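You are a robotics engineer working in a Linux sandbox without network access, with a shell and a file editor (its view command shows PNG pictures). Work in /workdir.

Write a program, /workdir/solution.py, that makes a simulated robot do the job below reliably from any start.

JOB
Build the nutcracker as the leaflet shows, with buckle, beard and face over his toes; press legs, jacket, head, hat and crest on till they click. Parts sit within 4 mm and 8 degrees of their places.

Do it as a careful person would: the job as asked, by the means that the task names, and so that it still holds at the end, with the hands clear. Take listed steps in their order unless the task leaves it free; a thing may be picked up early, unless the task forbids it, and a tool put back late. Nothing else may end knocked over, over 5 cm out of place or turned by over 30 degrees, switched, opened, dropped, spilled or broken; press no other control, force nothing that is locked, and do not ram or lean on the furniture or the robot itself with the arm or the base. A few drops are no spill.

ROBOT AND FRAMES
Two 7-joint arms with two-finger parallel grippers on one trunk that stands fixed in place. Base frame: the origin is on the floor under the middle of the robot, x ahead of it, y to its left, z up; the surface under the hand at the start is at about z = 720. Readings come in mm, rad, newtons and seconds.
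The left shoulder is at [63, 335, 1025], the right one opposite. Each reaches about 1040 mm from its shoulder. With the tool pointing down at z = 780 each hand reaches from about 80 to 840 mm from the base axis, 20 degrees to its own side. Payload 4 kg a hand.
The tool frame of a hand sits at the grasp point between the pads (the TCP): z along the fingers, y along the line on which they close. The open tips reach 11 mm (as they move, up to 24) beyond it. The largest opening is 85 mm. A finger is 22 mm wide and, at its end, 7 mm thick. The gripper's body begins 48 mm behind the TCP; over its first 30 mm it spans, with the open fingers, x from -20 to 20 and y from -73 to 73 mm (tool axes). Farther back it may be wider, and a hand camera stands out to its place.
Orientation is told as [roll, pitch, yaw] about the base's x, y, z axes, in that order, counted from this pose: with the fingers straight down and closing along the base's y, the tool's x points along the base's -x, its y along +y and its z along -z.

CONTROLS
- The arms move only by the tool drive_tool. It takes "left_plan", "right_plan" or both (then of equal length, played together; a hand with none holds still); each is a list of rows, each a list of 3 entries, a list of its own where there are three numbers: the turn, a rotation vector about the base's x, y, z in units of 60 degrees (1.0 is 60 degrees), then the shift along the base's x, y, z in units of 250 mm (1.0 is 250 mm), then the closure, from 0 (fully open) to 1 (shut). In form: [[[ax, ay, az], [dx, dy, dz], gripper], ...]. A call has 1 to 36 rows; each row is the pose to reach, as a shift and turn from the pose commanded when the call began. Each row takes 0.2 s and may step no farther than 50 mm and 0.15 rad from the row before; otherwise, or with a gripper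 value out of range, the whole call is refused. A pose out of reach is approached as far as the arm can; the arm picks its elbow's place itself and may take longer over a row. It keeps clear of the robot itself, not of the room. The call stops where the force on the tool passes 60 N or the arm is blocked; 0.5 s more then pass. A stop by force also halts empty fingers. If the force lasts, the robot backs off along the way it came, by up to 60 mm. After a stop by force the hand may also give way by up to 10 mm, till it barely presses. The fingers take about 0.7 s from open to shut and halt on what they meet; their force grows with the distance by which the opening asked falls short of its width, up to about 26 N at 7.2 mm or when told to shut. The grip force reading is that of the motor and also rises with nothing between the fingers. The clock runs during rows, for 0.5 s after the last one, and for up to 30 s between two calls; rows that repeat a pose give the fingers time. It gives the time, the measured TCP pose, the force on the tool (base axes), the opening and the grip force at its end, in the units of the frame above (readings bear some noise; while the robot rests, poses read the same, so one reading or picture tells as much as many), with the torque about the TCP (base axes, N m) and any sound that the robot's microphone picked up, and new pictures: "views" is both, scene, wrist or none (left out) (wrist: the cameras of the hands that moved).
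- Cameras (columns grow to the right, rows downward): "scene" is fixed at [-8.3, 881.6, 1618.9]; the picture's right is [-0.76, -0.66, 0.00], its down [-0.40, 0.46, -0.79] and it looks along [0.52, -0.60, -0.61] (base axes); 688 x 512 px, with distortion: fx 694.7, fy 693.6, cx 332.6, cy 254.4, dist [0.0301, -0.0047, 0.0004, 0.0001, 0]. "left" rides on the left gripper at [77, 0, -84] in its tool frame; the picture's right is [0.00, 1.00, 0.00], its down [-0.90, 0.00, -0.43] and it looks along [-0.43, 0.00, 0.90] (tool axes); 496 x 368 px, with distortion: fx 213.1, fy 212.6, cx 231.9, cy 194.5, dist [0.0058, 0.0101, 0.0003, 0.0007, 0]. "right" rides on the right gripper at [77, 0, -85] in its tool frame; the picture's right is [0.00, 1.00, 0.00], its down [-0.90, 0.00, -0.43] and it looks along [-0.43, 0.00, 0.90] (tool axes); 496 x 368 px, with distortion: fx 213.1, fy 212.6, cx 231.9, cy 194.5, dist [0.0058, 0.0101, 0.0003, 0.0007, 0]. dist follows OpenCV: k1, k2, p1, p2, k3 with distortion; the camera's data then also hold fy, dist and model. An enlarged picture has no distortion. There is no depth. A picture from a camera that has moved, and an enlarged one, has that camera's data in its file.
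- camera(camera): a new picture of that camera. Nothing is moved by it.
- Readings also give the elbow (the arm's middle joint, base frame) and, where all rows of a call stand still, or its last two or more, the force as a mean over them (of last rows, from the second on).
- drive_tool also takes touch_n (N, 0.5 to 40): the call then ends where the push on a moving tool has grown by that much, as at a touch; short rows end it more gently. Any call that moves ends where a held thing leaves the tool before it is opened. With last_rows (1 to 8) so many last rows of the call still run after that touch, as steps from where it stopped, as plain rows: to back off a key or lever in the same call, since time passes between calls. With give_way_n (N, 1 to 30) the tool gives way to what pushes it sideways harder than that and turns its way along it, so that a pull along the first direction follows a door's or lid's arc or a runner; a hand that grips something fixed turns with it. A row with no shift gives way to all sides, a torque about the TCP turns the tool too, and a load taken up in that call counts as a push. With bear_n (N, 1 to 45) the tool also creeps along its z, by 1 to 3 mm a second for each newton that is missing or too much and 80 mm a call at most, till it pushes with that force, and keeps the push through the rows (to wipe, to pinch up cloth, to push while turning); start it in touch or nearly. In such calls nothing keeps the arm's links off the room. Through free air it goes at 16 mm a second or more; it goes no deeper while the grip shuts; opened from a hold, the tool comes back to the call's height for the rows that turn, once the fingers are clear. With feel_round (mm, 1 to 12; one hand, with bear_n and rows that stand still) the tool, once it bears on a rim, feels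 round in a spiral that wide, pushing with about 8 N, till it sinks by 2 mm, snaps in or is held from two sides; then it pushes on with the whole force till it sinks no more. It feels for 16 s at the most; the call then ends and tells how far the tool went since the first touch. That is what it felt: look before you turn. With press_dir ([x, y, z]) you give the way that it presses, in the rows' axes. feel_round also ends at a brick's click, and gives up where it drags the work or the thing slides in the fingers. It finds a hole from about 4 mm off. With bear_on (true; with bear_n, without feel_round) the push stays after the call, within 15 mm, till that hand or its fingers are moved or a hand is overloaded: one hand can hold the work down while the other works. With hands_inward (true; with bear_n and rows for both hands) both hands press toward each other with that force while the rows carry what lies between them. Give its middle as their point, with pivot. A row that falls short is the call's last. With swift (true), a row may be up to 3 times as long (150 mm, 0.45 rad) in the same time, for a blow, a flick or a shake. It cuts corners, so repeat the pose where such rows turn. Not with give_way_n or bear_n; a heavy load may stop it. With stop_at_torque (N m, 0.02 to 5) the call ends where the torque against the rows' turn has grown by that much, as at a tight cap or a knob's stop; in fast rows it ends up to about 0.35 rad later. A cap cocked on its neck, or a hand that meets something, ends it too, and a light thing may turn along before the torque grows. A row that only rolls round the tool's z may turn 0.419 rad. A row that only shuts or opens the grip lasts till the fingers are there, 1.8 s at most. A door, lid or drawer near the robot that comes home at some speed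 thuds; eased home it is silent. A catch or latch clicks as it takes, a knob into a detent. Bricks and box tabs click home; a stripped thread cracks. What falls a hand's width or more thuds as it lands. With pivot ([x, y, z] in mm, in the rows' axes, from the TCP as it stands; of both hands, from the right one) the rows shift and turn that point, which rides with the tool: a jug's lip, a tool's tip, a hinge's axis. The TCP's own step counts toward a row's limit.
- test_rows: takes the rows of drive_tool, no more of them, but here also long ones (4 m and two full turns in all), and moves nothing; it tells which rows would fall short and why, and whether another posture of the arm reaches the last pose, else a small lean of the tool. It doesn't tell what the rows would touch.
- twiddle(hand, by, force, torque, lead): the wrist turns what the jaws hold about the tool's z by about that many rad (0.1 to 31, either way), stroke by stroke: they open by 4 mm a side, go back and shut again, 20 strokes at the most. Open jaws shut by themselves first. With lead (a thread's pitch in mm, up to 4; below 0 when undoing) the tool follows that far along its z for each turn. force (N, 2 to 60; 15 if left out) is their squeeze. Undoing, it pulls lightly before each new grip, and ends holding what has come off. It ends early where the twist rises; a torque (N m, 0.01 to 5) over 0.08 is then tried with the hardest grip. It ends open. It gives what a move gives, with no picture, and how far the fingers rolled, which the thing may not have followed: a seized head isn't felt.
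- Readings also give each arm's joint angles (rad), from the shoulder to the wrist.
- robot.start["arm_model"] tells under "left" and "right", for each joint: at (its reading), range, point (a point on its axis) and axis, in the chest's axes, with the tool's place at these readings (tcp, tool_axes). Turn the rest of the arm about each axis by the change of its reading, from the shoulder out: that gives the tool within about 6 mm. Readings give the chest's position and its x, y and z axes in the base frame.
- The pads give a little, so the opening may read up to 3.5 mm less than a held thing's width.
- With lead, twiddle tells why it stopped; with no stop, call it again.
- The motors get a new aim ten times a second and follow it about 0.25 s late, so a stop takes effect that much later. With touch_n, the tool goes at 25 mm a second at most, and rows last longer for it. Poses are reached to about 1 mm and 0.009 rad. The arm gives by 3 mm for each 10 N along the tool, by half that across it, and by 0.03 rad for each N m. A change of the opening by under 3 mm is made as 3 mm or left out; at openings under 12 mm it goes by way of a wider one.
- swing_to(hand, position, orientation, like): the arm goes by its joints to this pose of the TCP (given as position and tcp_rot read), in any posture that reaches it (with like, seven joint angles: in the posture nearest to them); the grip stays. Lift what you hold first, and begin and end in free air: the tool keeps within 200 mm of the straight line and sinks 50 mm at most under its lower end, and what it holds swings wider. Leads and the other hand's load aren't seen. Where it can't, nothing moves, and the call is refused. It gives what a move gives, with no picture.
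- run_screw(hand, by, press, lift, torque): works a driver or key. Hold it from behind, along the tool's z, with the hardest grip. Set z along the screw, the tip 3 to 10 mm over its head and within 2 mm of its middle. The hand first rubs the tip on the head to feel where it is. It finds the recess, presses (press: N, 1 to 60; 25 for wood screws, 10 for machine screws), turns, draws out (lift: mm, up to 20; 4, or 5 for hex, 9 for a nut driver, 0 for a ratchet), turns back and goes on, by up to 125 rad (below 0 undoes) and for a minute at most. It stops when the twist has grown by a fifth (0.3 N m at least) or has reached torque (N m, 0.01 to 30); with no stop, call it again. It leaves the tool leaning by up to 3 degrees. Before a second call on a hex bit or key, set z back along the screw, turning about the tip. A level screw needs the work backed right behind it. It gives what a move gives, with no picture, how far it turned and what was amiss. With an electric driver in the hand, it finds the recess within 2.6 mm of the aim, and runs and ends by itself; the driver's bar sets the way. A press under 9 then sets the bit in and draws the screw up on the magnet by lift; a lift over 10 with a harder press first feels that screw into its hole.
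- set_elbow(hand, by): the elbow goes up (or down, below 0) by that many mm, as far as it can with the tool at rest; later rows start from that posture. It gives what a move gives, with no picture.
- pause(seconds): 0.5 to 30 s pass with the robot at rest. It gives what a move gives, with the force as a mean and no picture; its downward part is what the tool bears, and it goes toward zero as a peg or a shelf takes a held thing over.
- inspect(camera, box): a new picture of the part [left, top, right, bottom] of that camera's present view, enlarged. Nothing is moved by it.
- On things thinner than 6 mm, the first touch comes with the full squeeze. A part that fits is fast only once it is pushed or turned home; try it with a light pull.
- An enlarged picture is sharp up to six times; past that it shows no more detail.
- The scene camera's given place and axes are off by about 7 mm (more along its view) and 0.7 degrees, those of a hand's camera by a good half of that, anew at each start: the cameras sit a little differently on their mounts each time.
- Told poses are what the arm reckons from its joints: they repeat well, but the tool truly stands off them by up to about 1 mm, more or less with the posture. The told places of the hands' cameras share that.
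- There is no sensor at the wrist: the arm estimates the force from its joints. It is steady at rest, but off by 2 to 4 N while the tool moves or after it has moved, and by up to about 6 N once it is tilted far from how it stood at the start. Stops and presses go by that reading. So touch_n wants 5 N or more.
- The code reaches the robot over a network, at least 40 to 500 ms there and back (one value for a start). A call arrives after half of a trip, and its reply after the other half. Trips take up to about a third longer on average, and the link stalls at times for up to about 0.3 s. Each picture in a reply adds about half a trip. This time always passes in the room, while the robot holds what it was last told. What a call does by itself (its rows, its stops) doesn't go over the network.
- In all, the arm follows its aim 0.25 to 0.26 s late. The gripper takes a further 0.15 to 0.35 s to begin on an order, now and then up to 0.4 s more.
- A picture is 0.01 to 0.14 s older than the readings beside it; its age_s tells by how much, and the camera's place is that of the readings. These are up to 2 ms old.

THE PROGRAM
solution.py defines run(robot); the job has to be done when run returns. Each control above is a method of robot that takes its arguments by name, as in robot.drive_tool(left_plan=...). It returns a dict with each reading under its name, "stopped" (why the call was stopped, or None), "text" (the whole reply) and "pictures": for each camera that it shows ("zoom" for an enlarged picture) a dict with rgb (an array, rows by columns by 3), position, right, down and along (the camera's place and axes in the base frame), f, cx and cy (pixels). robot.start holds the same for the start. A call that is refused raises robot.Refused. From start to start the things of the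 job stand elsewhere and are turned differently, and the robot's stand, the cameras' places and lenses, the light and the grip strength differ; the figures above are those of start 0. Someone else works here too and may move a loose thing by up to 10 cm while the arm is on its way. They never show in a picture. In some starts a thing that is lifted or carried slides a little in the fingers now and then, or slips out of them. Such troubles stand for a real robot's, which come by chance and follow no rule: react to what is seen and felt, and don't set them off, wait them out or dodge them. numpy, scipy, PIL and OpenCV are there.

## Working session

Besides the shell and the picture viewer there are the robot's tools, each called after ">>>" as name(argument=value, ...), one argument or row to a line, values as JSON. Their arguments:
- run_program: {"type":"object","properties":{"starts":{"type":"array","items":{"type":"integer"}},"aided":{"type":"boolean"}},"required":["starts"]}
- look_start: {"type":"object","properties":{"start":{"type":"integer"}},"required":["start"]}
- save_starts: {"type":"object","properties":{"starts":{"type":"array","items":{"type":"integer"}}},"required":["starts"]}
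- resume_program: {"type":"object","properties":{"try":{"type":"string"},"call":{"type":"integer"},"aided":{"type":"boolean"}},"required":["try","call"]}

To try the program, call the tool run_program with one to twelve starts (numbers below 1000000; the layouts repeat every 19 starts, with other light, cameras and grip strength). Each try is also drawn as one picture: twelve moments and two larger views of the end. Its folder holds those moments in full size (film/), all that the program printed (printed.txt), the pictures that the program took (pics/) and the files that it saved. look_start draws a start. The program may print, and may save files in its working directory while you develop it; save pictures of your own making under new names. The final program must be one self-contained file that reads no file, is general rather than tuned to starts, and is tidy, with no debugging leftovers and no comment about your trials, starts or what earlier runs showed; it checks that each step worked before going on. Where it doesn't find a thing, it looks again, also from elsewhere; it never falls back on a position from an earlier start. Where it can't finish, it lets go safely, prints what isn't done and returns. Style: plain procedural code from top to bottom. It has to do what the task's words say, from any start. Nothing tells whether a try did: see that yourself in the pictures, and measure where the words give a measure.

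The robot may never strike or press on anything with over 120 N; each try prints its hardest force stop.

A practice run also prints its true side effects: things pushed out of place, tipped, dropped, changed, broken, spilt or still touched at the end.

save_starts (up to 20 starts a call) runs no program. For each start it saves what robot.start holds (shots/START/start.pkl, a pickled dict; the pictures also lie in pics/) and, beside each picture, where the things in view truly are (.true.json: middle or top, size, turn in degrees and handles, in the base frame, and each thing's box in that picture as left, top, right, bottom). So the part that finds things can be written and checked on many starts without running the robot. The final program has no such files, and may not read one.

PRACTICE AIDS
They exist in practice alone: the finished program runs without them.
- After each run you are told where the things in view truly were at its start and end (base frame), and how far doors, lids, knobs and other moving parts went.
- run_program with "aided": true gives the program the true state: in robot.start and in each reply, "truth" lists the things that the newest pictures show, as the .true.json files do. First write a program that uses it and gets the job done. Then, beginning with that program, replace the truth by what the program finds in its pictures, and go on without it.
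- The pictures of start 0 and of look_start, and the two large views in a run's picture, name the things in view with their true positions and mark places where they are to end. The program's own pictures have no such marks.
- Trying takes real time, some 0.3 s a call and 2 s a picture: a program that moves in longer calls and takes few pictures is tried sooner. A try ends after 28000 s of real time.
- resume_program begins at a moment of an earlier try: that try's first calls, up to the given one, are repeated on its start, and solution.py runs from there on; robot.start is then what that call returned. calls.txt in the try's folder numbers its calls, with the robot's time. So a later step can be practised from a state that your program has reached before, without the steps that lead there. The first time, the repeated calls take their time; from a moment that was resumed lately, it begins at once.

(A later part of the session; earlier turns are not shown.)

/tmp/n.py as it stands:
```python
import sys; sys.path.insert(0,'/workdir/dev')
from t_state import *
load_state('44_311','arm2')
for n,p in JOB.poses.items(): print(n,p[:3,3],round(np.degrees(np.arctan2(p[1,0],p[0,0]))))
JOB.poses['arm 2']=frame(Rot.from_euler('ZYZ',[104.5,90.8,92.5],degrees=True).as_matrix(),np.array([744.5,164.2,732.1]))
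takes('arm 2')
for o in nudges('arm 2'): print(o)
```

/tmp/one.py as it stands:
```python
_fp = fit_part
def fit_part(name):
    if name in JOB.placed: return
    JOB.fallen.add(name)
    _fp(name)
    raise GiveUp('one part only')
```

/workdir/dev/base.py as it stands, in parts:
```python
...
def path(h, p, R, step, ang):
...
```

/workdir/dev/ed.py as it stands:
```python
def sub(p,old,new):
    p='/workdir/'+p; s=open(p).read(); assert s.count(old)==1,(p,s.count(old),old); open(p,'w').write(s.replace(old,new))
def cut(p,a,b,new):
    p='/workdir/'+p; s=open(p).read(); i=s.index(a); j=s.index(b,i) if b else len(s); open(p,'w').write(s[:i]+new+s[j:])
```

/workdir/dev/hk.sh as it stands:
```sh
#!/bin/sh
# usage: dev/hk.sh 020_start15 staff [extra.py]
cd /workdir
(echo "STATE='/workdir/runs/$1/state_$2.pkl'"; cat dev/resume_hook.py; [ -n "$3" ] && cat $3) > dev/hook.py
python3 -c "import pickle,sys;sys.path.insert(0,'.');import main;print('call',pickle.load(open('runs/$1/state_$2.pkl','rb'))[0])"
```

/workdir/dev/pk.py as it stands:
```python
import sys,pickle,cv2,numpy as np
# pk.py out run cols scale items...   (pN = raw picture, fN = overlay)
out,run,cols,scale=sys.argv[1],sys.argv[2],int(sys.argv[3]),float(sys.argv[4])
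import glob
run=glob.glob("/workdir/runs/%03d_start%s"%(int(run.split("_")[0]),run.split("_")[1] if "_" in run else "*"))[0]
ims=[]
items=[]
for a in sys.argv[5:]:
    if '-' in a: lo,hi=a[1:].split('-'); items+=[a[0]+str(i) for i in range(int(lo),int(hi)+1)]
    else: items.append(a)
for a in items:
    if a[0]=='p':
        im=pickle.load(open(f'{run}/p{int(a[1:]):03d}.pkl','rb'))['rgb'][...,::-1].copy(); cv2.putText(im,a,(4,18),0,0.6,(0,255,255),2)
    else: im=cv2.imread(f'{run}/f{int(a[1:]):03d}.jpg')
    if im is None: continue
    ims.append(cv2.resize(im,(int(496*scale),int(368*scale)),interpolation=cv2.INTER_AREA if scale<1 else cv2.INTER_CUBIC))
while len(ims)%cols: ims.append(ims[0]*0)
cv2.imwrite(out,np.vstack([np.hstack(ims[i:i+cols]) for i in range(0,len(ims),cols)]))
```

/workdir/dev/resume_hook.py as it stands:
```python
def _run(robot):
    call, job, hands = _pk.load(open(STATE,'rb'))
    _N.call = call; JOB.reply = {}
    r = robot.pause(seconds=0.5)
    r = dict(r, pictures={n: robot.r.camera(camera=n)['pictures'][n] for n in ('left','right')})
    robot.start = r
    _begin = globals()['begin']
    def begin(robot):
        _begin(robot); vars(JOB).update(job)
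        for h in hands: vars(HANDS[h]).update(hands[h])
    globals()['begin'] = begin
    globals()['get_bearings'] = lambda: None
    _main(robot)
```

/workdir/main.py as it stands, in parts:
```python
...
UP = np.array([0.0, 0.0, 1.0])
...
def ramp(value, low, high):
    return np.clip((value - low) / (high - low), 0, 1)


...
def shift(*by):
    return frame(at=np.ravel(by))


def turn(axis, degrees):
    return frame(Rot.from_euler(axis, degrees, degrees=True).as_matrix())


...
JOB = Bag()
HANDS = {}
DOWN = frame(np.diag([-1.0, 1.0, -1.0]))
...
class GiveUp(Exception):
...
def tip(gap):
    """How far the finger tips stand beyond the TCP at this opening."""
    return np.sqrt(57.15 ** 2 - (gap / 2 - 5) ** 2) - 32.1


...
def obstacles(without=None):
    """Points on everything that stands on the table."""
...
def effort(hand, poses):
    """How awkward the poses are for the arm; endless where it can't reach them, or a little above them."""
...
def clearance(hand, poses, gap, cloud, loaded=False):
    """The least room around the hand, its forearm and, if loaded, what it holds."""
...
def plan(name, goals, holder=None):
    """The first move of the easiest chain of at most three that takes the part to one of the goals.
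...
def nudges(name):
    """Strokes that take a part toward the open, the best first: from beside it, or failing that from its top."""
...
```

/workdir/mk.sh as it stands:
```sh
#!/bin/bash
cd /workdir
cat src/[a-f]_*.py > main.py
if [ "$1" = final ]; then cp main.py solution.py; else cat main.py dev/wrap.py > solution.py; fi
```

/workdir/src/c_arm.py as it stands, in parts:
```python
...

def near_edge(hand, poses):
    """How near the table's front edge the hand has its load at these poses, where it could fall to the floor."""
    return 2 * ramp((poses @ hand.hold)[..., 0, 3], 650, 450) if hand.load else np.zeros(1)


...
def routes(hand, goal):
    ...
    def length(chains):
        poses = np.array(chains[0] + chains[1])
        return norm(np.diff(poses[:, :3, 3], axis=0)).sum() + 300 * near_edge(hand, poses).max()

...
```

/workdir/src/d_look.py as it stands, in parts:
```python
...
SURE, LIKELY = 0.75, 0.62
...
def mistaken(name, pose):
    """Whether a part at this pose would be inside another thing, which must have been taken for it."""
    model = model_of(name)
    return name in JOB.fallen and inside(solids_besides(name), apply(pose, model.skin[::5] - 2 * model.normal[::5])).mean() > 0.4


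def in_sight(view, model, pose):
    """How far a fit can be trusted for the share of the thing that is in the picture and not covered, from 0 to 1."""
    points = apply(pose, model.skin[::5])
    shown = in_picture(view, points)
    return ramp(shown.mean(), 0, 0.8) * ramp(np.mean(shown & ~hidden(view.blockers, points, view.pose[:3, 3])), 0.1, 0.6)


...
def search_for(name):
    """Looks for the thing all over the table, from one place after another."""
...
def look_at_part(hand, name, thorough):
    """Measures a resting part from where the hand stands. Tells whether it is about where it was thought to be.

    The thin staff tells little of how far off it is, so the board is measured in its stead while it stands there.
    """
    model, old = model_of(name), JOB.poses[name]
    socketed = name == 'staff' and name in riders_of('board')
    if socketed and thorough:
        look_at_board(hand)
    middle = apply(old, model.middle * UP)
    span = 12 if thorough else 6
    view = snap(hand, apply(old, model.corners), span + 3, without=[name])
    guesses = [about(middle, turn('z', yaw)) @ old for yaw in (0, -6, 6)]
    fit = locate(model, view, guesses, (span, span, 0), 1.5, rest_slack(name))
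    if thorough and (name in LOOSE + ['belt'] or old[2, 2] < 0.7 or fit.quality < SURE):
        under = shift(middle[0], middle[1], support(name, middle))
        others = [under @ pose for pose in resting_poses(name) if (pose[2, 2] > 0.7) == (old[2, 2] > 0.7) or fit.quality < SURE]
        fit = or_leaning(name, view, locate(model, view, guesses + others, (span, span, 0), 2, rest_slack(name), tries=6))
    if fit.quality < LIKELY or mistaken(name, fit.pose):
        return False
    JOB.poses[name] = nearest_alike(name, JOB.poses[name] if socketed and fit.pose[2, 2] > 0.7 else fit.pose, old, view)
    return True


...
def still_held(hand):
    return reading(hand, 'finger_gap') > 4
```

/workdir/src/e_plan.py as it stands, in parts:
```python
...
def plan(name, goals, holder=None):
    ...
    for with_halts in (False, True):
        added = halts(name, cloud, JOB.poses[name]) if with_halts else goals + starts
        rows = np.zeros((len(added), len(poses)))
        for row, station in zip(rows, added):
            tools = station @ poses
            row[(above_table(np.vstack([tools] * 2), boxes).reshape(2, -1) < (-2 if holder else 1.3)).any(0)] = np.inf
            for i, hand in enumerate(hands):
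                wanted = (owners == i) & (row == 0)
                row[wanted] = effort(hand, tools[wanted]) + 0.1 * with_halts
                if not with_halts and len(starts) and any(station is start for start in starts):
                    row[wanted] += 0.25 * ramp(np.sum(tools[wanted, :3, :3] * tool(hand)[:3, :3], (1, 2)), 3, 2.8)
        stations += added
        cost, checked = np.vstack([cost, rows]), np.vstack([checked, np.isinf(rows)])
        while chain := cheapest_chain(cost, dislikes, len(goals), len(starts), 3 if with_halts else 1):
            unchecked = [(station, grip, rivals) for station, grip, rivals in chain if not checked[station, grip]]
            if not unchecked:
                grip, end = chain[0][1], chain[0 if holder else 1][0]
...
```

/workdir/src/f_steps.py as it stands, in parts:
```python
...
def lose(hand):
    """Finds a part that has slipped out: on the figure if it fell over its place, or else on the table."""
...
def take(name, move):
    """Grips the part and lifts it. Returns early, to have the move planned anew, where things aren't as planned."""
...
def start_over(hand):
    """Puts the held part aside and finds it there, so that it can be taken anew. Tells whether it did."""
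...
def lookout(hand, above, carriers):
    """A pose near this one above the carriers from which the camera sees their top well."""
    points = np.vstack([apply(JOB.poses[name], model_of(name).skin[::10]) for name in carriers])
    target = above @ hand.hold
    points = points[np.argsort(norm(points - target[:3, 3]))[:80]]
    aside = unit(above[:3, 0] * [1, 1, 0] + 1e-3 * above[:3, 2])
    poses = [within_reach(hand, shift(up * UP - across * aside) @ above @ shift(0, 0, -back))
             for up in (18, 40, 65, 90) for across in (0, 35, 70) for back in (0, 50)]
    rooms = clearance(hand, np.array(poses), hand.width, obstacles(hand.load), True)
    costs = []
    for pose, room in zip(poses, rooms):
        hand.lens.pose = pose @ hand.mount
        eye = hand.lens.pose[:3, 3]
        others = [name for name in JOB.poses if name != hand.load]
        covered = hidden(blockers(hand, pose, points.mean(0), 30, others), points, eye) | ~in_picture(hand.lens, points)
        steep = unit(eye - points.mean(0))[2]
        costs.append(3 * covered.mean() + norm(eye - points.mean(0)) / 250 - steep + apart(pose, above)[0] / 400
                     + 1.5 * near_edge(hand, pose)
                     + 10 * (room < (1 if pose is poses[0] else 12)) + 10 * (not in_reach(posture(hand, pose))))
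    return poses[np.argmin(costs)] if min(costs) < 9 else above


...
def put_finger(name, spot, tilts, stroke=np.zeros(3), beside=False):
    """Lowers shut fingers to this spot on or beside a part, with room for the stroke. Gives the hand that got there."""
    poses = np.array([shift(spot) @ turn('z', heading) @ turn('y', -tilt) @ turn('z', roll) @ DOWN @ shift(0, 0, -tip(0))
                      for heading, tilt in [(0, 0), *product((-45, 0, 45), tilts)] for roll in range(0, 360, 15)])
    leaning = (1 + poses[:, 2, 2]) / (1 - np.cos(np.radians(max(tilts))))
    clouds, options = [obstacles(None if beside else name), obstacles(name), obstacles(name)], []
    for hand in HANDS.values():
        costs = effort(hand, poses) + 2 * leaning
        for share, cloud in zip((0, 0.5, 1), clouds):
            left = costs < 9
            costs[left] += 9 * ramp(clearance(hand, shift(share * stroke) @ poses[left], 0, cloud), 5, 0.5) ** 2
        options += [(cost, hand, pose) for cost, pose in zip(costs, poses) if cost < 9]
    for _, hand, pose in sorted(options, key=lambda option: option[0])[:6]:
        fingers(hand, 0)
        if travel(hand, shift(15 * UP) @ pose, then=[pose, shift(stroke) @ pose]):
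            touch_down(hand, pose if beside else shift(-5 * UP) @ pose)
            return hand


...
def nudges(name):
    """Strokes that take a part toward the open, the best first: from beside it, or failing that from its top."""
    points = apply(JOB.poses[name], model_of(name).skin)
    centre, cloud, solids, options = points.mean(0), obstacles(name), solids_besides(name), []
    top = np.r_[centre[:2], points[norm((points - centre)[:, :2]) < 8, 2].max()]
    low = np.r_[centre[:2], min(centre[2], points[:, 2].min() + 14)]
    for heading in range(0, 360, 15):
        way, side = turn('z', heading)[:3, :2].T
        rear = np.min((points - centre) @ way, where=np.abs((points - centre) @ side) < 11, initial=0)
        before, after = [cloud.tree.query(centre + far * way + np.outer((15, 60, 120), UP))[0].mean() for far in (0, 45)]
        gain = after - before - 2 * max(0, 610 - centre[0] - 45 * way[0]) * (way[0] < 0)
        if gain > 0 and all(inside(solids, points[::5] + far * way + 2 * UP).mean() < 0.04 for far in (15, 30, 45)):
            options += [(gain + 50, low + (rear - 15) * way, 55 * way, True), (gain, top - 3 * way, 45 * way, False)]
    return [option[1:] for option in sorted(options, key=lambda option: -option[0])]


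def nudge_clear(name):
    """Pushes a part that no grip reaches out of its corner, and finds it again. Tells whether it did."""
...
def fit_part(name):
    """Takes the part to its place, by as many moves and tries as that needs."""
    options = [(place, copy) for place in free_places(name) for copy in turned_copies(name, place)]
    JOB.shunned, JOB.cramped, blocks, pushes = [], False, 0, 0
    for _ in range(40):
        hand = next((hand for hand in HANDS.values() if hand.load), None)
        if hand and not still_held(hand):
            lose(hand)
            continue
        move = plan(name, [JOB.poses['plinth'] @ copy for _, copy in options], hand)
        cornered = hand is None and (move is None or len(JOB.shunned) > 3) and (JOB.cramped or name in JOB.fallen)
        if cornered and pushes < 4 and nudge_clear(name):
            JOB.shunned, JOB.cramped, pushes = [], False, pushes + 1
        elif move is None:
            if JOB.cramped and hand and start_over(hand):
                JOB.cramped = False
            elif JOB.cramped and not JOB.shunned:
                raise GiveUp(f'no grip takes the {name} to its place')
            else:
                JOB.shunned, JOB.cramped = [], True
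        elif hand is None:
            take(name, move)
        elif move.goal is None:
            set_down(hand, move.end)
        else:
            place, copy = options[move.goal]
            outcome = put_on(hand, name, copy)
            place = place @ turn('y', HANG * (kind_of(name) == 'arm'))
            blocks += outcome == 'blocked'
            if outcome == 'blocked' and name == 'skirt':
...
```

View /tmp/a.png

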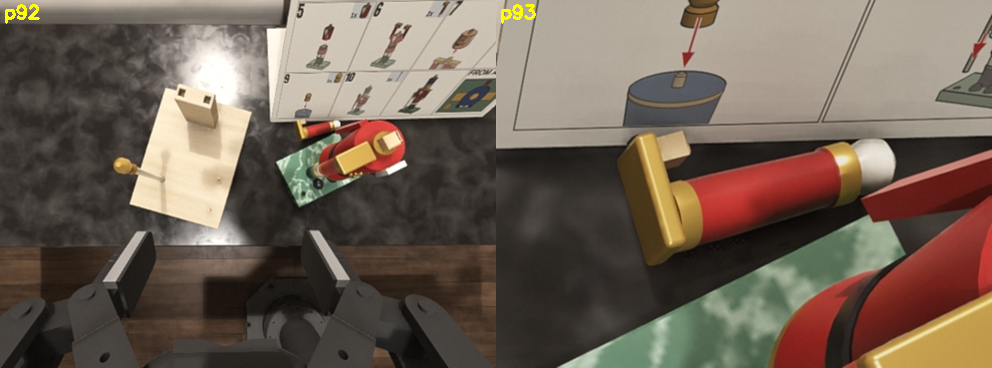

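```bash
cd /workdir && cat >> /tmp/n.py <<'E'
def opts(name, spot, tilts, stroke, beside, heads):
    poses = np.array([shift(spot) @ turn('z', heading) @ turn('y', -tilt) @ turn('z', roll) @ DOWN @ shift(0, 0, -tip(0))
                      for heading, tilt in [(0, 0), *product(heads, tilts)] for roll in range(0, 360, 15)])
    lab=[(heading,tilt,roll) for heading, tilt in [(0, 0), *product(heads, tilts)] for roll in range(0, 360, 15)]
    clouds, options = [obstacles(None if beside else name), obstacles(name), obstacles(name)], []
    for hand in HANDS.values():
        e=effort(hand,poses); ok=np.flatnonzero(np.isfinite(e))
        r=np.array([clearance(hand, shift(share * stroke) @ poses[ok], 0, cloud) for share, cloud in zip((0, 0.5, 1), clouds)])
        for i in np.argsort(-r.min(0))[:2]: print('   ',hand.name,lab[ok[i]],r[:,i],round(e[ok[i]],1))
for o in nudges('arm 2'):
    print(o); opts('arm 2',o[0],(20,40,55),o[1],o[2],(-90,-60,-30,0,30,60,90))
E
python3 /tmp/n.py | tail -42
```

```text
(array([747.5, 136.8, 742.7]), array([-11.6,  43.5,   0. ]), False)
(array([746. , 136.8, 742.7]), array([11.6, 43.5,  0. ]), False)
(array([746.8,  73.9, 732.6]), array([ 0., 55.,  0.]), True)
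    left (60, 20, 135) [ 4.9 -2.7 -2. ] 1.1
    left (60, 20, 120) [ 5.3 -2.8 -2.9] 1.1
    right (90, 55, 210) [-0.3 -1.7 -1.1] 0.9
    right (90, 40, 255) [ 6.1 -2.2  2.2] 1.2
(array([734.9, 183.8, 732.6]), array([ 14.2, -53.1,   0. ]), True)
    left (-90, 40, 90) [6.3 7.7 7.7] 0.5
    left (-90, 40, 75) [3.7 6.1 4.1] 0.4
    right (90, 55, 15) [-7.2 -7.2 -7.4] 1.2
    right (90, 55, 195) [-6.4 -6.  -7.4] 1.2
(array([764. ,  75.3, 732.6]), array([-14.2,  53.1,   0. ]), True)
    left (-90, 20, 240) [-3.1  0.2  0.7] 0.9
    left (-90, 20, 330) [-2.7 -3.1  2.6] 0.9
    right (90, 40, 255) [1.3 5.4 3. ] 1.7
    right (90, 40, 240) [1.  4.8 2.3] 1.5
(array([731.6,  83.1, 732.6]), array([14.2, 53.1,  0. ]), True)
    left (0, 0, 195) [-3.9 -3.6 -3.3] 0.9
    left (0, 0, 135) [-2.8 -4.9 -2.1] 0.9
    right (90, 40, 120) [ 1.6 -4.5 -0.4] 0.6
    right (90, 40, 300) [ 1.6 -4.5 -0.4] 0.8
(array([746.8, 136.7, 742.7]), array([ 0., 45.,  0.]), False)
    left (-90, 40, 90) [10.4 11.8  8.7] 0.7
    left (-90, 40, 75) [1.9 8.4 8.5] 0.5
    right (90, 40, 285) [ 8.   1.9 -1.5] 1.9
    right (90, 55, 285) [-0.2 -1.6  1.5] 1.4
(array([746. , 142.6, 742.7]), array([ 11.6, -43.5,   0. ]), False)
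    left (-90, 40, 75) [2.9 3.1 1. ] 0.5
    left (0, 0, 210) [-2.7  0.9 -0.7] 0.8
    right (90, 40, 270) [4.7 6.5 6.9] 1.8
    right (90, 40, 255) [4.6 4.7 5.9] 1.6
(array([747.5, 136.8, 742.7]), array([-11.6,  43.5,   0. ]), False)
    left (-90, 40, 90) [10.8 13.2 11.4] 0.7
    left (-90, 40, 75) [ 2.5 10.1 12.3] 0.6
    right (90, 55, 195) [-3.3 -1.9 -3.1] 1.2
    right (90, 55, 255) [-0.9 -3.6 -3. ] 1.6
(array([746. , 136.8, 742.7]), array([11.6, 43.5,  0. ]), False)
    left (-90, 40, 90) [9.6 8.5 6.9] 0.7
    left (-90, 40, 75) [1.5 5.8 6.2] 0.5
    right (90, 40, 285) [8.4 5.6 0.9] 1.8
    right (90, 40, 120) [ 2.8  1.8 -2.2] 1.4
```

```bash
cd /workdir && cat dev/slips.py | head -30; python3 dev/slips.py 020 2>&1 | cut -c1-190 | tail -40
```

```text
import glob,re,sys,numpy as np
for log in sorted(glob.glob('/workdir/runs/*/log.txt')):
    run=log.split('/')[-2]
    if run[:3] in ('037','038') or run[:3]<sys.argv[1]: continue
    L=open(log).read().split('\n')
    if any('DROP' in l for l in L): continue
    for i,l in enumerate(L):
        m=re.search(r'The (.*) slipped out',l)
        if not m: continue
        j=max(k for k in range(i) if '> take' in L[k])
        dr=[re.search(r't(\d+) c\d+\]\s+\. drive \w+ (\d+) (\{.*\})? ?\[(.*?)\] F .* gap (\S+)',x) for x in L[j:i]]
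        dr=[(int(d.group(1)),np.array(d.group(4).split(),float),float(d.group(5))) for d in dr if d]
        k=next(n for n in range(1,len(dr)) if dr[n][2]<dr[n-1][2]-5 and np.linalg.norm(dr[n][1]-dr[n-1][1])<5)
        P=np.array([d[1] for d in dr[k:]])
        ctx=[x.split('> ')[1].split()[0] for x in L[j:i] if re.search(r'> (put_on|set_down|holds_steady)',x)]
        print(run,m.group(1),'dt',dr[-1][0]-dr[k][0],'path',round(np.linalg.norm(np.diff(P,axis=0),axis=1).sum()),'rise',round(P[-1][2]-P[0][2]),'at',P[-1].round(),ctx)
020_start10 arm 2 dt 3 path 326 rise 178 at [ 622.  267. 1028.] ['put_on']
030_start8 skirt dt 3 path 120 rise 47 at [ 811. -233.  828.] ['put_on']
030_start8 arm 2 dt 3 path 132 rise 120 at [687. 467. 970.] ['put_on']
031_start12 jacket dt 13 path 2467 rise 193 at [669.   7. 944.] ['put_on', 'put_on', 'holds_steady']
031_start14 crest dt 3 path 213 rise 180 at [ 698. -159.  929.] ['put_on']
034_start114 head dt 9 path 415 rise 25 at [596.  -2. 781.] ['set_down', 'set_down', 'holds_steady']
034_start115 jacket dt 12 path 2142 rise 24 at [706. -89. 803.] ['set_down', 'set_down', 'holds_steady']
034_start115 staff dt 65 path 514 rise 80 at [692.  79. 828.] ['put_on', 'holds_steady', 'holds_steady', 'put_on', 'holds_steady', 'holds_steady']
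034_start116 hat dt 4 path 331 rise 193 at [ 700. -187.  948.] ['put_on']
034_start118 jacket dt 4 path 82 rise 76 at [601. -98. 837.] ['put_on']
034_start118 jacket dt 11 path 424 rise 168 at [711. 131. 940.] ['put_on', 'put_on', 'holds_steady']
035_start115 arm 1 dt 3 path 208 rise 105 at [665. 263. 951.] ['put_on']
035_start115 arm 1 dt 3 path 69 rise 69 at [ 649. -170.  826.] ['set_down']
036_start204 head dt 11 path 2246 rise 233 at [678.  24. 988.] ['put_on', 'put_on', 'holds_steady']
036_start205 leg 2 dt 3 path 249 rise 41 at [652.  70. 848.] ['put_on']
036_start208 crest dt 3 path 252 rise 199 at [645.   2. 948.] ['put_on']
036_start209 crest dt 1 path 28 rise 28 at [ 586. -216.  778.] []
043_start303 skirt dt 4 path 140 rise 93 at [664.  29. 846.] ['put_on']
```

```bash
cd /workdir && cat > /tmp/e.py <<'E'
import sys; sys.path.insert(0,'/workdir/dev')
from ed import *
sub('src/f_steps.py',"*product((-45, 0, 45), tilts)]","*product((-90, -45, 0, 45, 90), tilts)]")
sub('src/f_steps.py',"""        before, after = [cloud.tree.query(centre + far * way + np.outer((15, 60, 120), UP))[0].mean() for far in (0, 45)]
        gain = after - before - 2 * max(0, 610 - centre[0] - 45 * way[0]) * (way[0] < 0)
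""","""        before, after = [cloud.tree.query(spot + np.outer((15, 60, 120), UP))[0].mean()
                         - 2 * max(0, 610 - spot[0]) - 0.7 * max(0, spot[0] - 750) for spot in (centre, centre + 45 * way)]
        gain = after - before
""")
sub('src/f_steps.py',"pushes < 4","pushes < 6")
sub('src/c_arm.py',"""def near_edge(hand, poses):
    \"\"\"How near the table's front edge the hand has its load at these poses, where it could fall to the floor.\"\"\"
    return 2 * ramp((poses @ hand.hold)[..., 0, 3], 650, 450) if hand.load else np.zeros(1)
""","""def near_edge(poses):
    \"\"\"How near the table's front edge a part is at these poses, where it could fall to the floor.\"\"\"
    return 2 * ramp(poses[..., 0, 3], 650, 450)
""")
sub('src/c_arm.py',"+ 300 * near_edge(hand, poses).max()","+ (300 * near_edge(poses @ hand.hold).max() if hand.load else 0)")
sub('src/f_steps.py',"1.5 * near_edge(hand, pose)","1.5 * near_edge(pose @ hand.hold)")
sub('src/e_plan.py',"+ 0.1 * with_halts","+ with_halts * (0.1 + near_edge(station))")
E
python3 /tmp/e.py && grep -n near_edge src/*.py && ./mk.sh && python3 /tmp/n.py | sed -n '22,32p'; cat dev/flow_all.sh; (time dev/flow_all.sh -j) 2>&1 | tail -25 | cut -c1-200
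```

```text
src/c_arm.py:161:def near_edge(poses):
src/c_arm.py:315:        return norm(np.diff(poses[:, :3, 3], axis=0)).sum() + (300 * near_edge(poses @ hand.hold).max() if hand.load else 0)
src/e_plan.py:161:                row[wanted] = effort(hand, tools[wanted]) + with_halts * (0.1 + near_edge(station))
src/f_steps.py:188:                     + 1.5 * near_edge(pose @ hand.hold)
(array([746.8,  73.9, 732.6]), array([ 0., 55.,  0.]), True)
(array([764. ,  75.3, 732.6]), array([-14.2,  53.1,   0. ]), True)
(array([734.9, 183.8, 732.6]), array([ 14.2, -53.1,   0. ]), True)
(array([746.8, 136.7, 742.7]), array([ 0., 45.,  0.]), False)
(array([747.5, 136.8, 742.7]), array([-11.6,  43.5,   0. ]), False)
(array([746. , 142.6, 742.7]), array([ 11.6, -43.5,   0. ]), False)
(array([746.8,  73.9, 732.6]), array([ 0., 55.,  0.]), True)
    left (60, 20, 135) [ 4.9 -2.7 -2. ] 1.1
    left (60, 20, 120) [ 5.3 -2.8 -2.9] 1.1
    right (90, 55, 210) [-0.3 -1.7 -1.1] 0.9
    right (90, 40, 255) [ 6.1 -2.2  2.2] 1.2
#!/bin/bash
cd /workdir; export OMP_NUM_THREADS=1
python3 dev/t_flow.py 0 2 4 6 8 10 12 14 16 18 "$@" > /tmp/pl1.txt 2>&1 & python3 dev/t_flow.py 1 3 5 7 9 11 13 15 17 "$@" > /tmp/pl2.txt 2>&1; wait; cat /tmp/pl1.txt /tmp/pl2.txt | sort -n
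Still running in the background as job /tmp/bash_jobs.1000/e7fb2eb12084 (pid 11609).
```

```bash
tail -24 /tmp/bash_jobs.1000/e7fb2eb12084/stdout | cut -c1-220; tail -4 /tmp/bash_jobs.1000/e7fb2eb12084/stderr; cd /workdir; dev/hk.sh 044_start311 arm2 /tmp/one.py; tail -2 runs/044_start311/calls.txt | cut -c1-150
```

```text
python3 dev/t_flow.py 0 2 4 6 8 10 12 14 16 18 "$@" > /tmp/pl1.txt 2>&1 & python3 dev/t_flow.py 1 3 5 7 9 11 13 15 17 "$@" > /tmp/pl2.txt 2>&1; wait; cat /tmp/pl1.txt /tmp/pl2.txt | sort -n
0 |leg l25/12 |leg l25/0 |ski l18/0 |bel l52/0 |jac r67/49h l56/12 |arm l22/2 see57 |arm l22/2 see34 |hea r48/12h l48/12 |hat l56/25 |cre r19/1 |sta l9/50 (65s 17m)
1 |leg l25/12 |leg l25/0 |ski l18/12 |bel l52/0 |jac r58/31h r67/37 |arm l22/2 see34 |arm l22/9 see30 |hea l48/38 |hat l56/5 |cre r19/2 |sta l9/38 (50s 15m)
2 |leg l25/12 |leg l25/12 |ski r18/0 |bel l52/0 |jac r67/24 |arm l22/22 see57 |arm l22/3 see34 |hea r48/12 |hat r56/12 |cre r19/2 |sta l9/76 (61s 17m)
3 |leg l25/12 |leg l25/0 |ski r18/12 |bel l52/0 |jac r56/12 |arm l22/8L-8 see27 |arm l22/8L-8 see26 |hea r48/25 |hat r56/25 |cre r19/1 |sta r9/50 (45s 16m)
4 |leg l25/12 |leg l25/0 |ski l18/12 |bel l52/0 |jac r67/12h r56/38 |arm l22/9 see30 |arm l22/3 see34 |hea r48/25 |hat l56/38 |cre r28/41h r19/1 |sta l9/63 (75s 18m)
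5 |leg l25/12 |leg l25/0 |ski l18/12 |bel l52/0 |jac r67/12h l67/37 |arm l22/2 see34 |arm l22/2 see30 |hea l48/5 |hat r56/38 |cre r19/2 |sta r9/50 (54s 15m)
6 |leg l25/12 |leg l25/0 |ski l18/0 |bel l52/0 |jac r67/37h r56/25 |arm l22/8 see34 |arm l22/22 see47 |hea r48/25 |hat r56/38 |cre r19/1 |sta l9/90 (87s 16m)
7 |leg l25/12 |leg l25/0 |ski r18/25 |bel l52/0 |jac r67/37h l56/12 |arm l22/8 see30 |arm l22/22 see47 |hea r48/25 |hat r56/38 |cre r19/12 |sta l9/38 (51s 17m)
8 |leg l25/12 |leg l25/0 |ski r18/38 |bel l52/0 |jac r67/24h l56/5 |arm l22/2 see30 |arm l22/9 see49 |hea r48/25 |hat l56/5 |cre r19/1 |sta l9/38 (49s 20m)
9 |leg l25/12 |leg l25/0 |ski r18/12 |bel l52/0 |jac r67/37h l56/5 |arm l22/3 see30 |arm l22/22 see49 |hea l48/12 |hat r56/25 |cre r19/1 |sta l9/38 (47s 18m)
10 |leg l25/12 |leg l25/0 |ski l18/5 |bel l52/0 |jac r67/28h l67/37 |arm l22/3 see27 |arm l22/22 see26 |hea r48/25 |hat l56/12 |cre r28/30h r19/1 |sta l9/50 (79s 19m)
11 |leg l25/12 |leg l25/0 |ski l18/12 |bel l52/0 |jac r67/12 |arm l22/2 see30 |arm l22/9 see27 |hea l48/38 |hat r56/38 |cre r19/12 |sta l9/38 (41s 15m)
12 |leg l25/12 |leg l25/5 |ski l18/12 |bel l52/0 |jac r67/5 |arm l22/22 see34 |arm l22/8 see34 |hea r48/25 |hat r56/25 |cre r19/27h r19/1 |sta l9/38 (59s 16m)
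13 |leg l25/12 |leg l25/0 |ski r18/12 |bel l52/0 |jac r67/12h l56/25 |arm l22/22 see34 |arm l22/3 see34 |hea r48/25 |hat r56/25 |cre r19/13h r19/1 |sta r9/50 (64s 17m)
14 |leg l25/12 |leg l25/0 |ski r18/12 |bel l52/0 |jac r67/12 |arm l22/3 see34 |arm l22/22 see34 |hea r48/25 |hat r56/38 |cre r19/13 |sta l9/38 (41s 16m)
15 |leg l25/12 |leg l25/5 |ski r18/12 |bel l52/0 |jac r67/24 |arm l22/29L-8 see26 |arm l22/15L-12 see27 |hea r48/12 |hat l56/12 |cre r19/2 |sta l9/38 (47s 19m)
16 |leg l25/12 |leg l25/0 |ski l18/0 |bel l52/0 |jac r67/37h l56/38 |arm l22/3 see34 |arm l22/22 see57 |hea l48/12 |hat r56/38 |cre l19/1 |sta l9/38 (48s 15m)
17 |leg l25/12 |leg l25/0 |ski l18/12 |bel l52/0 |jac l56/12 |arm l22/3 see27 |arm l22/9 see27 |hea r48/25 |hat r56/38 |cre r19/15 |sta l9/38 (37s 13m)
18 |leg l25/12 |leg l25/0 |ski l18/0 |bel l52/0 |jac l67/24 |arm l22/12L12 see34 |arm l22/16L16 see57 |hea r48/38 |hat r56/38 |cre r19/2 |sta l9/38 (51s 13m)

real	10m15.430s
user	17m25.391s
sys	0m0.902s
call 290
314 459.2 s test_rows
315 460.3 s drive_tool
```

>>> resume_program(
  try="044_start311",
  call=315,
  aided=true,
)

```text
start 311: the program ran to its end; ended at 488 s after 10 calls; force stops 0; side effects: none; picture: runs/045_start311/film.png
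truly, at the start (base frame, mm): nutcracker plinth middle [667.0, 135.0, 738.0], turned -64.0 degrees; coat skirt middle [666.0, -279.0, 746.0], turned -128.0 degrees; buckled belt middle [706.0, 415.0, 746.0], turned -106.0 degrees; sleeved arm middle [754.0, 322.0, 795.0], turned -106.0 degrees; sleeved arm middle [771.0, 383.0, 795.0], turned 74.0 degrees; parade staff middle [649.0, 427.0, 810.0], turned -106.0 degrees; booted leg middle [592.0, 339.0, 780.0], turned -106.0 degrees; booted leg middle [650.0, 322.0, 780.0], turned -106.0 degrees; braided jacket middle [662.0, -110.0, 747.0], turned 118.0 degrees; painted head middle [703.0, -470.0, 746.0], turned 43.0 degrees; tall hat middle [778.0, -299.0, 744.0], turned -56.0 degrees; hat crest middle [751.0, -387.0, 729.0], turned 22.0 degrees; nutcracker parts board middle [690.0, 373.0, 775.0], turned -106.0 degrees; nutcracker leaflet middle [866.0, 13.0, 853.0], turned -88.0 degrees
truly, at the end (base frame, mm): nutcracker plinth middle [667.0, 135.0, 738.0], turned -64.0 degrees; coat skirt middle [667.0, 135.0, 838.0], turned -64.0 degrees; buckled belt middle [666.0, 134.0, 846.0], turned -64.0 degrees; sleeved arm middle [653.0, 163.0, 875.0], turned 116.0 degrees; sleeved arm middle [755.0, 130.0, 730.0], turned -165.0 degrees; parade staff middle [649.0, 427.0, 810.0], turned -106.0 degrees; booted leg middle [674.0, 122.0, 784.0], turned -140.0 degrees; booted leg middle [661.0, 148.0, 784.0], turned -10.0 degrees; braided jacket middle [671.0, 137.0, 890.0], turned -64.0 degrees; painted head middle [703.0, -470.0, 746.0], turned 43.0 degrees; tall hat middle [778.0, -299.0, 744.0], turned -56.0 degrees; hat crest middle [751.0, -387.0, 729.0], turned 22.0 degrees; nutcracker parts board middle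 [690.0, 373.0, 775.0], turned -106.0 degrees
Stopped: no grip takes the arm 2 to its place. Not done: arm 2, head, hat, crest, staff.
```

```bash
cd /workdir; cut -c1-190 runs/045_start311/log.txt | head -50
```

```text
[291 t0 c0] . pause l 0 {'seconds': 0.5} [ 430.5  600.3 1000.1] F [ 0.1 -1.2  1. ] gap 85.2 j [-0.   0.5  1.   1.6 -0.5  1.2  1.1] 
[291 t461 c0] > fit_part arm 2
[291 t461 c7]  = plan arm 2 left w21.8 lean0 tilt 22 at [774.  391.3 846.6] goal 0 end [681.7 104.8 908.5][  0.    0.  -64.2]
[291 t461 c7]  > take arm 2
[293 t461 c7]    . drive l 12  [766.8 368.  907.4] F [-1.9 -0.5 -2.1] gap 36.4 j [ 0.3  1.1  0.5  0.6 -0.1  1.4  1.9] 
[293 t471 c7]   = travel True left
[293 t471 c7]   > look_at_part left arm 2 True
[294 t471 c7]    = locate f1 p1 arm q0.30 e0.36 c0.24 n3 [768.5 371.  829.2][ 0.   8.3 70.9] ERR [ 11.8 236.2  64.5] yaw -124 tilt 8/89
[294 t471 c8]    = locate f2 p1 arm q0.62 e0.82 c0.08 n195 [786.4 431.7 750.7]zyz[72.3 90.5 91.5] ERR [ 20.8 268.3  21. ] yaw -33 tilt 90/89
[294 t471 c12]    = locate f3 p1 arm q0.80 e0.90 c0.03 n100 [788.1 437.4 745.6]zyz[ 75.7  77.9 -86.7] ERR [ 24.6 274.2   8.3] yaw 151 tilt 78/89
[294 t471 c12]   < look_at_part True
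[294 t471 c15]  = plan None
[294 t471 c15]  > nudge_clear arm 2
[294 t471 c15]  < nudge_clear False
[294 t471 c19]  = plan None
[294 t471 c19]  > nudge_clear arm 2
[294 t471 c19]  < nudge_clear False
Stopped: no grip takes the arm 2 to its place. Not done: arm 2, head, hat, crest, staff.
[294 t471 c19] > park left
[296 t471 c19]   . drive l 16  [430.3 599.9 999.3] F [-0.9 -0.5 -1.7] gap 36.4 j [-0.   0.5  1.   1.6 -0.5  1.2  1.1] 
[296 t487 c19]  = travel True left
[296 t487 c19] > park right
[298 t487 c19]   . drive r 3  [ 429.8 -600.4  999.9] F [0.3 1.5 0. ] gap 81.2 j [-0.6  0.3  0.1  1.6 -0.1  1.1  0.7] 
[298 t488 c19]  = travel True right
```

```bash
cd /workdir; python3 dev/pk.py /tmp/a.png 45_311 3 0.8 p1 f2 f3; sed -n '/^def evidence/,$p' src/b_vision.py
```

```text
def evidence(model, pose, view):
    """Sums of (edges met, edges in sight, colours met, colours in sight)."""
    seen, sums = visible(model, pose, view, 1500), np.array([0, 1, 0, 1.0])
    if len(seen.edge) >= 12:
        near = max(0.6 / pixel_size(view, apply(pose, model.middle)), 1.2)
        offset, clear, _ = match_edges(view, seen, pose, near)
        sums[:2] = seen.length @ (clear * ramp(np.abs(offset), 1.6 * near, 0.6 * near)), seen.length.sum()
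    if len(seen.skin) >= 12:
        pixels = project(view, apply(pose, seen.skin))[0]
        like = np.c_[sample(view.like[..., :4], pixels), sample(view.like[..., 4:], pixels)]
        sums[2:] = seen.area @ like[np.arange(len(like)), seen.colour], seen.area.sum()
    return sums


def ranking(sums, chance=0.3, colours=1):
    """Scores rows of evidence against each other, so that explaining more of the picture than by chance counts."""
    return ((sums[:, 0] - chance * sums[:, 1]) / sums[:, 1].max()
            + colours * (sums[:, 2] - 0.35 * sums[:, 3]) / sums[:, 3].max())


def coarse_maps(view, shrink):
    """Small pictures: edge strength in 8 directions, then likeness to each colour, inside a neutral border."""
    size = tuple(np.maximum(view.size * shrink, 8).astype(int).tolist())
    small = cv2.resize(view.tone, size, interpolation=cv2.INTER_AREA)
    gx, gy = cv2.Sobel(small, -1, 1, 0) / 8, cv2.Sobel(small, -1, 0, 1) / 8
    xx, xy, yy = (gx * gx).sum(2), (gx * gy).sum(2), (gy * gy).sum(2)
    strength, angle = ramp(np.sqrt(xx + yy), 1.5, 12) ** 0.7, np.arctan2(2 * xy, xx - yy)
    maps = [cv2.dilate(np.float32(strength * np.cos(angle - k * np.pi / 4).clip(0) ** 2), np.ones((2, 2))) for k in range(8)]
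    maps = [cv2.GaussianBlur(m, (0, 0), 0.7) for m in maps]
    maps += [cv2.resize(like, size, interpolation=cv2.INTER_AREA) for like in cv2.split(view.like)]
    return np.pad(np.array(maps), ((0, 0), (1, 1), (1, 1)), constant_values=0.3), np.array(size)


def best_shifts(model, view, guesses, span, step, axes=None):
    """Slides each guess along the axes; gives its best pose and a rough score for each, the most promising first."""
    counts = [np.arange(-(reach // step), reach // step + 1) * step for reach in span]
    offsets = np.stack(np.meshgrid(*counts), -1).reshape(-1, 3) @ (np.eye(3) if axes is None else axes).T
    maps, size = coarse_maps(view, min(1, pixel_size(view, apply(guesses[0], model.middle)) / (0.6 * step)))
    slides = np.float32(offsets @ view.pose[:3, :3])
    poses, sums = [], []
    for guess in guesses:
        seen = visible(model, guess, view, 220, whole=True)
        normal = edge_normals(view, seen, guess)[3]
        layer = np.r_[np.round(np.arctan2(normal[:, 1], normal[:, 0]) * 8 / np.pi).astype(int) % 8, 8 + seen.colour]
        local = np.float32(project(view, apply(guess, np.vstack([seen.edge, seen.skin])))[1])
        scale = np.float32(view.f) / np.maximum(local[:, 2, None] + slides[:, 2], 1)
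        u, v = [np.clip(((local[:, k, None] + slides[:, k]) * scale + np.float32(view.centre[k] + 0.5))
                        * np.float32(size[k] / view.size[k]) + 1, 0, size[k] + 1).astype(int) for k in (0, 1)]
        values = maps[layer[:, None], v, u]
        edges, colours = seen.length @ values[:len(normal)], seen.area @ values[len(normal):]
        best = np.argmax(edges / (seen.length.sum() + 1) + colours / (seen.area.sum() + 1))
        poses.append(shift(offsets[best]) @ guess)
        sums.append([edges[best], seen.length.sum(), colours[best], seen.area.sum()])
    sums = np.array(sums) + 1e-6
    return [(poses[i], sums[i, 0] / sums[i, 1] + sums[i, 2] / sums[i, 3]) for i in np.argsort(-ranking(sums))]


def locate(model, view, guesses, span, step, slack, axes=None, tries=3, keep=1):
    """The pose near one of the guesses that best explains the picture, with its quality (0 to 1).

    Span tells how far to search along each of the axes. With no axes the thing rests on a level top: then x runs
    along a lying thing, which is free to roll about it. So many first guesses as keep tells are also tried in place.
    """
    starts = []
    for pose, _ in best_shifts(model, view, guesses, span, step, axes):
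        if len(starts) < tries and all(apart(pose, other)[1] > 3 * tries for other in starts):
            starts.append(pose)
    fits = []
    for pose in guesses[:keep] + starts:
        own_axes, own_slack = axes, np.array(slack, float)
        if axes is None:
            own_axes = turn('z', np.degrees(np.arctan2(pose[1, 2], pose[0, 2])))[:3, :3]
            own_slack[3] = 20 if abs(pose[2, 2]) < 0.7 else slack[3]
        fits.append(refine(model, pose, view, own_axes, own_slack, 1.5 * step))
    sums = np.array([evidence(model, pose, view) for pose in fits])
    best = (ranking(sums) + 0.02 * (np.arange(len(fits)) == 0)).argmax()
    edges, colours = sums[best, 0] / sums[best, 1], sums[best, 2] / sums[best, 3]
    return Bag(pose=fits[best], quality=edges ** 0.6 * max(colours, ramp(edges, 0.7, 1)) ** 0.4)
```

View /tmp/a.png

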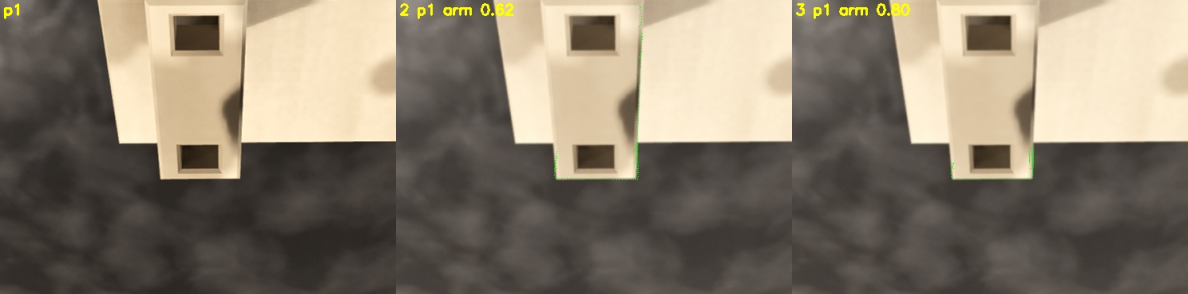

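```bash
cd /workdir && cat > /tmp/e.py <<'E'
import sys; sys.path.insert(0,'/workdir/dev')
from ed import *
sub('src/d_look.py',"    if fit.quality < LIKELY or mistaken(name, fit.pose):\n        return False",
 "    if fit.quality < LIKELY or mistaken(name, fit.pose) or (thorough and in_sight(view, model, fit.pose) < 0.2):\n        return False")
cut('src/f_steps.py',"    JOB.shunned, JOB.cramped, blocks, pushes = [], False, 0, 0","        elif hand is None:\n            take(","""    JOB.shunned, JOB.cramped, blocks, pushes, searches = [], False, 0, 0, 0
    for _ in range(40):
        hand = next((hand for hand in HANDS.values() if hand.load), None)
        if hand and not still_held(hand):
            lose(hand)
            continue
        move = plan(name, [JOB.poses['plinth'] @ copy for _, copy in options], hand)
        cornered = hand is None and (move is None or len(JOB.shunned) > 3) and (JOB.cramped or name in JOB.fallen)
        if cornered and pushes < 6 and nudge_clear(name):
            JOB.shunned, JOB.cramped, pushes = [], False, pushes + 1
        elif move is None:
            if JOB.cramped and hand and start_over(hand):
                JOB.cramped = False
            elif JOB.shunned or not JOB.cramped:
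                JOB.shunned, JOB.cramped = [], True
            elif hand is None and searches < 2:
                search_for(name)
                searches += 1
            else:
                raise GiveUp(f'no grip takes the {name} to its place')
""")
E
python3 /tmp/e.py && sed -n '/^def fit_part/,/^def get_bearings/p' src/f_steps.py && ./mk.sh
```

```text
def fit_part(name):
    """Takes the part to its place, by as many moves and tries as that needs."""
    options = [(place, copy) for place in free_places(name) for copy in turned_copies(name, place)]
    JOB.shunned, JOB.cramped, blocks, pushes, searches = [], False, 0, 0, 0
    for _ in range(40):
        hand = next((hand for hand in HANDS.values() if hand.load), None)
        if hand and not still_held(hand):
            lose(hand)
            continue
        move = plan(name, [JOB.poses['plinth'] @ copy for _, copy in options], hand)
        cornered = hand is None and (move is None or len(JOB.shunned) > 3) and (JOB.cramped or name in JOB.fallen)
        if cornered and pushes < 6 and nudge_clear(name):
            JOB.shunned, JOB.cramped, pushes = [], False, pushes + 1
        elif move is None:
            if JOB.cramped and hand and start_over(hand):
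                JOB.cramped = False
            elif JOB.shunned or not JOB.cramped:
                JOB.shunned, JOB.cramped = [], True
            elif hand is None and searches < 2:
                search_for(name)
                searches += 1
            else:
                raise GiveUp(f'no grip takes the {name} to its place')
        elif hand is None:
            take(name, move)
        elif move.goal is None:
            set_down(hand, move.end)
        else:
            place, copy = options[move.goal]
            outcome = put_on(hand, name, copy)
            place = place @ turn('y', HANG * (kind_of(name) == 'arm'))
            blocks += outcome == 'blocked'
            if outcome == 'blocked' and name == 'skirt':
                hand.hold = hand.hold @ turn('z', 90)       # its two holes can't be seen from above
            if outcome == 'blocked' and blocks % 3 == 0:
                start_over(hand)
            if outcome == 'on' and make_sure(hand, name, place):
                JOB.placed[name] = place
                JOB.poses[name] = JOB.poses['plinth'] @ place
                return
    raise GiveUp(f'the {name} would not go on')


def get_bearings():
```

>>> resume_program(
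  try="044_start311",
  call=315,
  aided=true,
)

```text
start 311: the program ran to its end; ended at 532 s after 39 calls; force stops 0; side effects: none; picture: runs/046_start311/film.png
truly, at the start (base frame, mm): nutcracker plinth middle [667.0, 135.0, 738.0], turned -64.0 degrees; coat skirt middle [666.0, -279.0, 746.0], turned -128.0 degrees; buckled belt middle [706.0, 415.0, 746.0], turned -106.0 degrees; sleeved arm middle [754.0, 322.0, 795.0], turned -106.0 degrees; sleeved arm middle [771.0, 383.0, 795.0], turned 74.0 degrees; parade staff middle [649.0, 427.0, 810.0], turned -106.0 degrees; booted leg middle [592.0, 339.0, 780.0], turned -106.0 degrees; booted leg middle [650.0, 322.0, 780.0], turned -106.0 degrees; braided jacket middle [662.0, -110.0, 747.0], turned 118.0 degrees; painted head middle [703.0, -470.0, 746.0], turned 43.0 degrees; tall hat middle [778.0, -299.0, 744.0], turned -56.0 degrees; hat crest middle [751.0, -387.0, 729.0], turned 22.0 degrees; nutcracker parts board middle [690.0, 373.0, 775.0], turned -106.0 degrees; nutcracker leaflet middle [866.0, 13.0, 853.0], turned -88.0 degrees
truly, at the end (base frame, mm): nutcracker plinth middle [667.0, 135.0, 738.0], turned -64.0 degrees; coat skirt middle [667.0, 135.0, 838.0], turned -64.0 degrees; buckled belt middle [666.0, 134.0, 846.0], turned -64.0 degrees; sleeved arm middle [653.0, 163.0, 875.0], turned 116.0 degrees; sleeved arm middle [761.0, 85.0, 731.0], turned -164.0 degrees; parade staff middle [649.0, 427.0, 810.0], turned -106.0 degrees; booted leg middle [674.0, 122.0, 784.0], turned -140.0 degrees; booted leg middle [661.0, 148.0, 784.0], turned -10.0 degrees; braided jacket middle [671.0, 137.0, 890.0], turned -64.0 degrees; painted head middle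 [703.0, -470.0, 746.0], turned 43.0 degrees; tall hat middle [778.0, -299.0, 744.0], turned -56.0 degrees; hat crest middle [751.0, -387.0, 729.0], turned 22.0 degrees; nutcracker parts board middle [690.0, 373.0, 775.0], turned -106.0 degrees
Stopped: no grip takes the arm 2 to its place. Not done: arm 2, head, hat, crest, staff.
```

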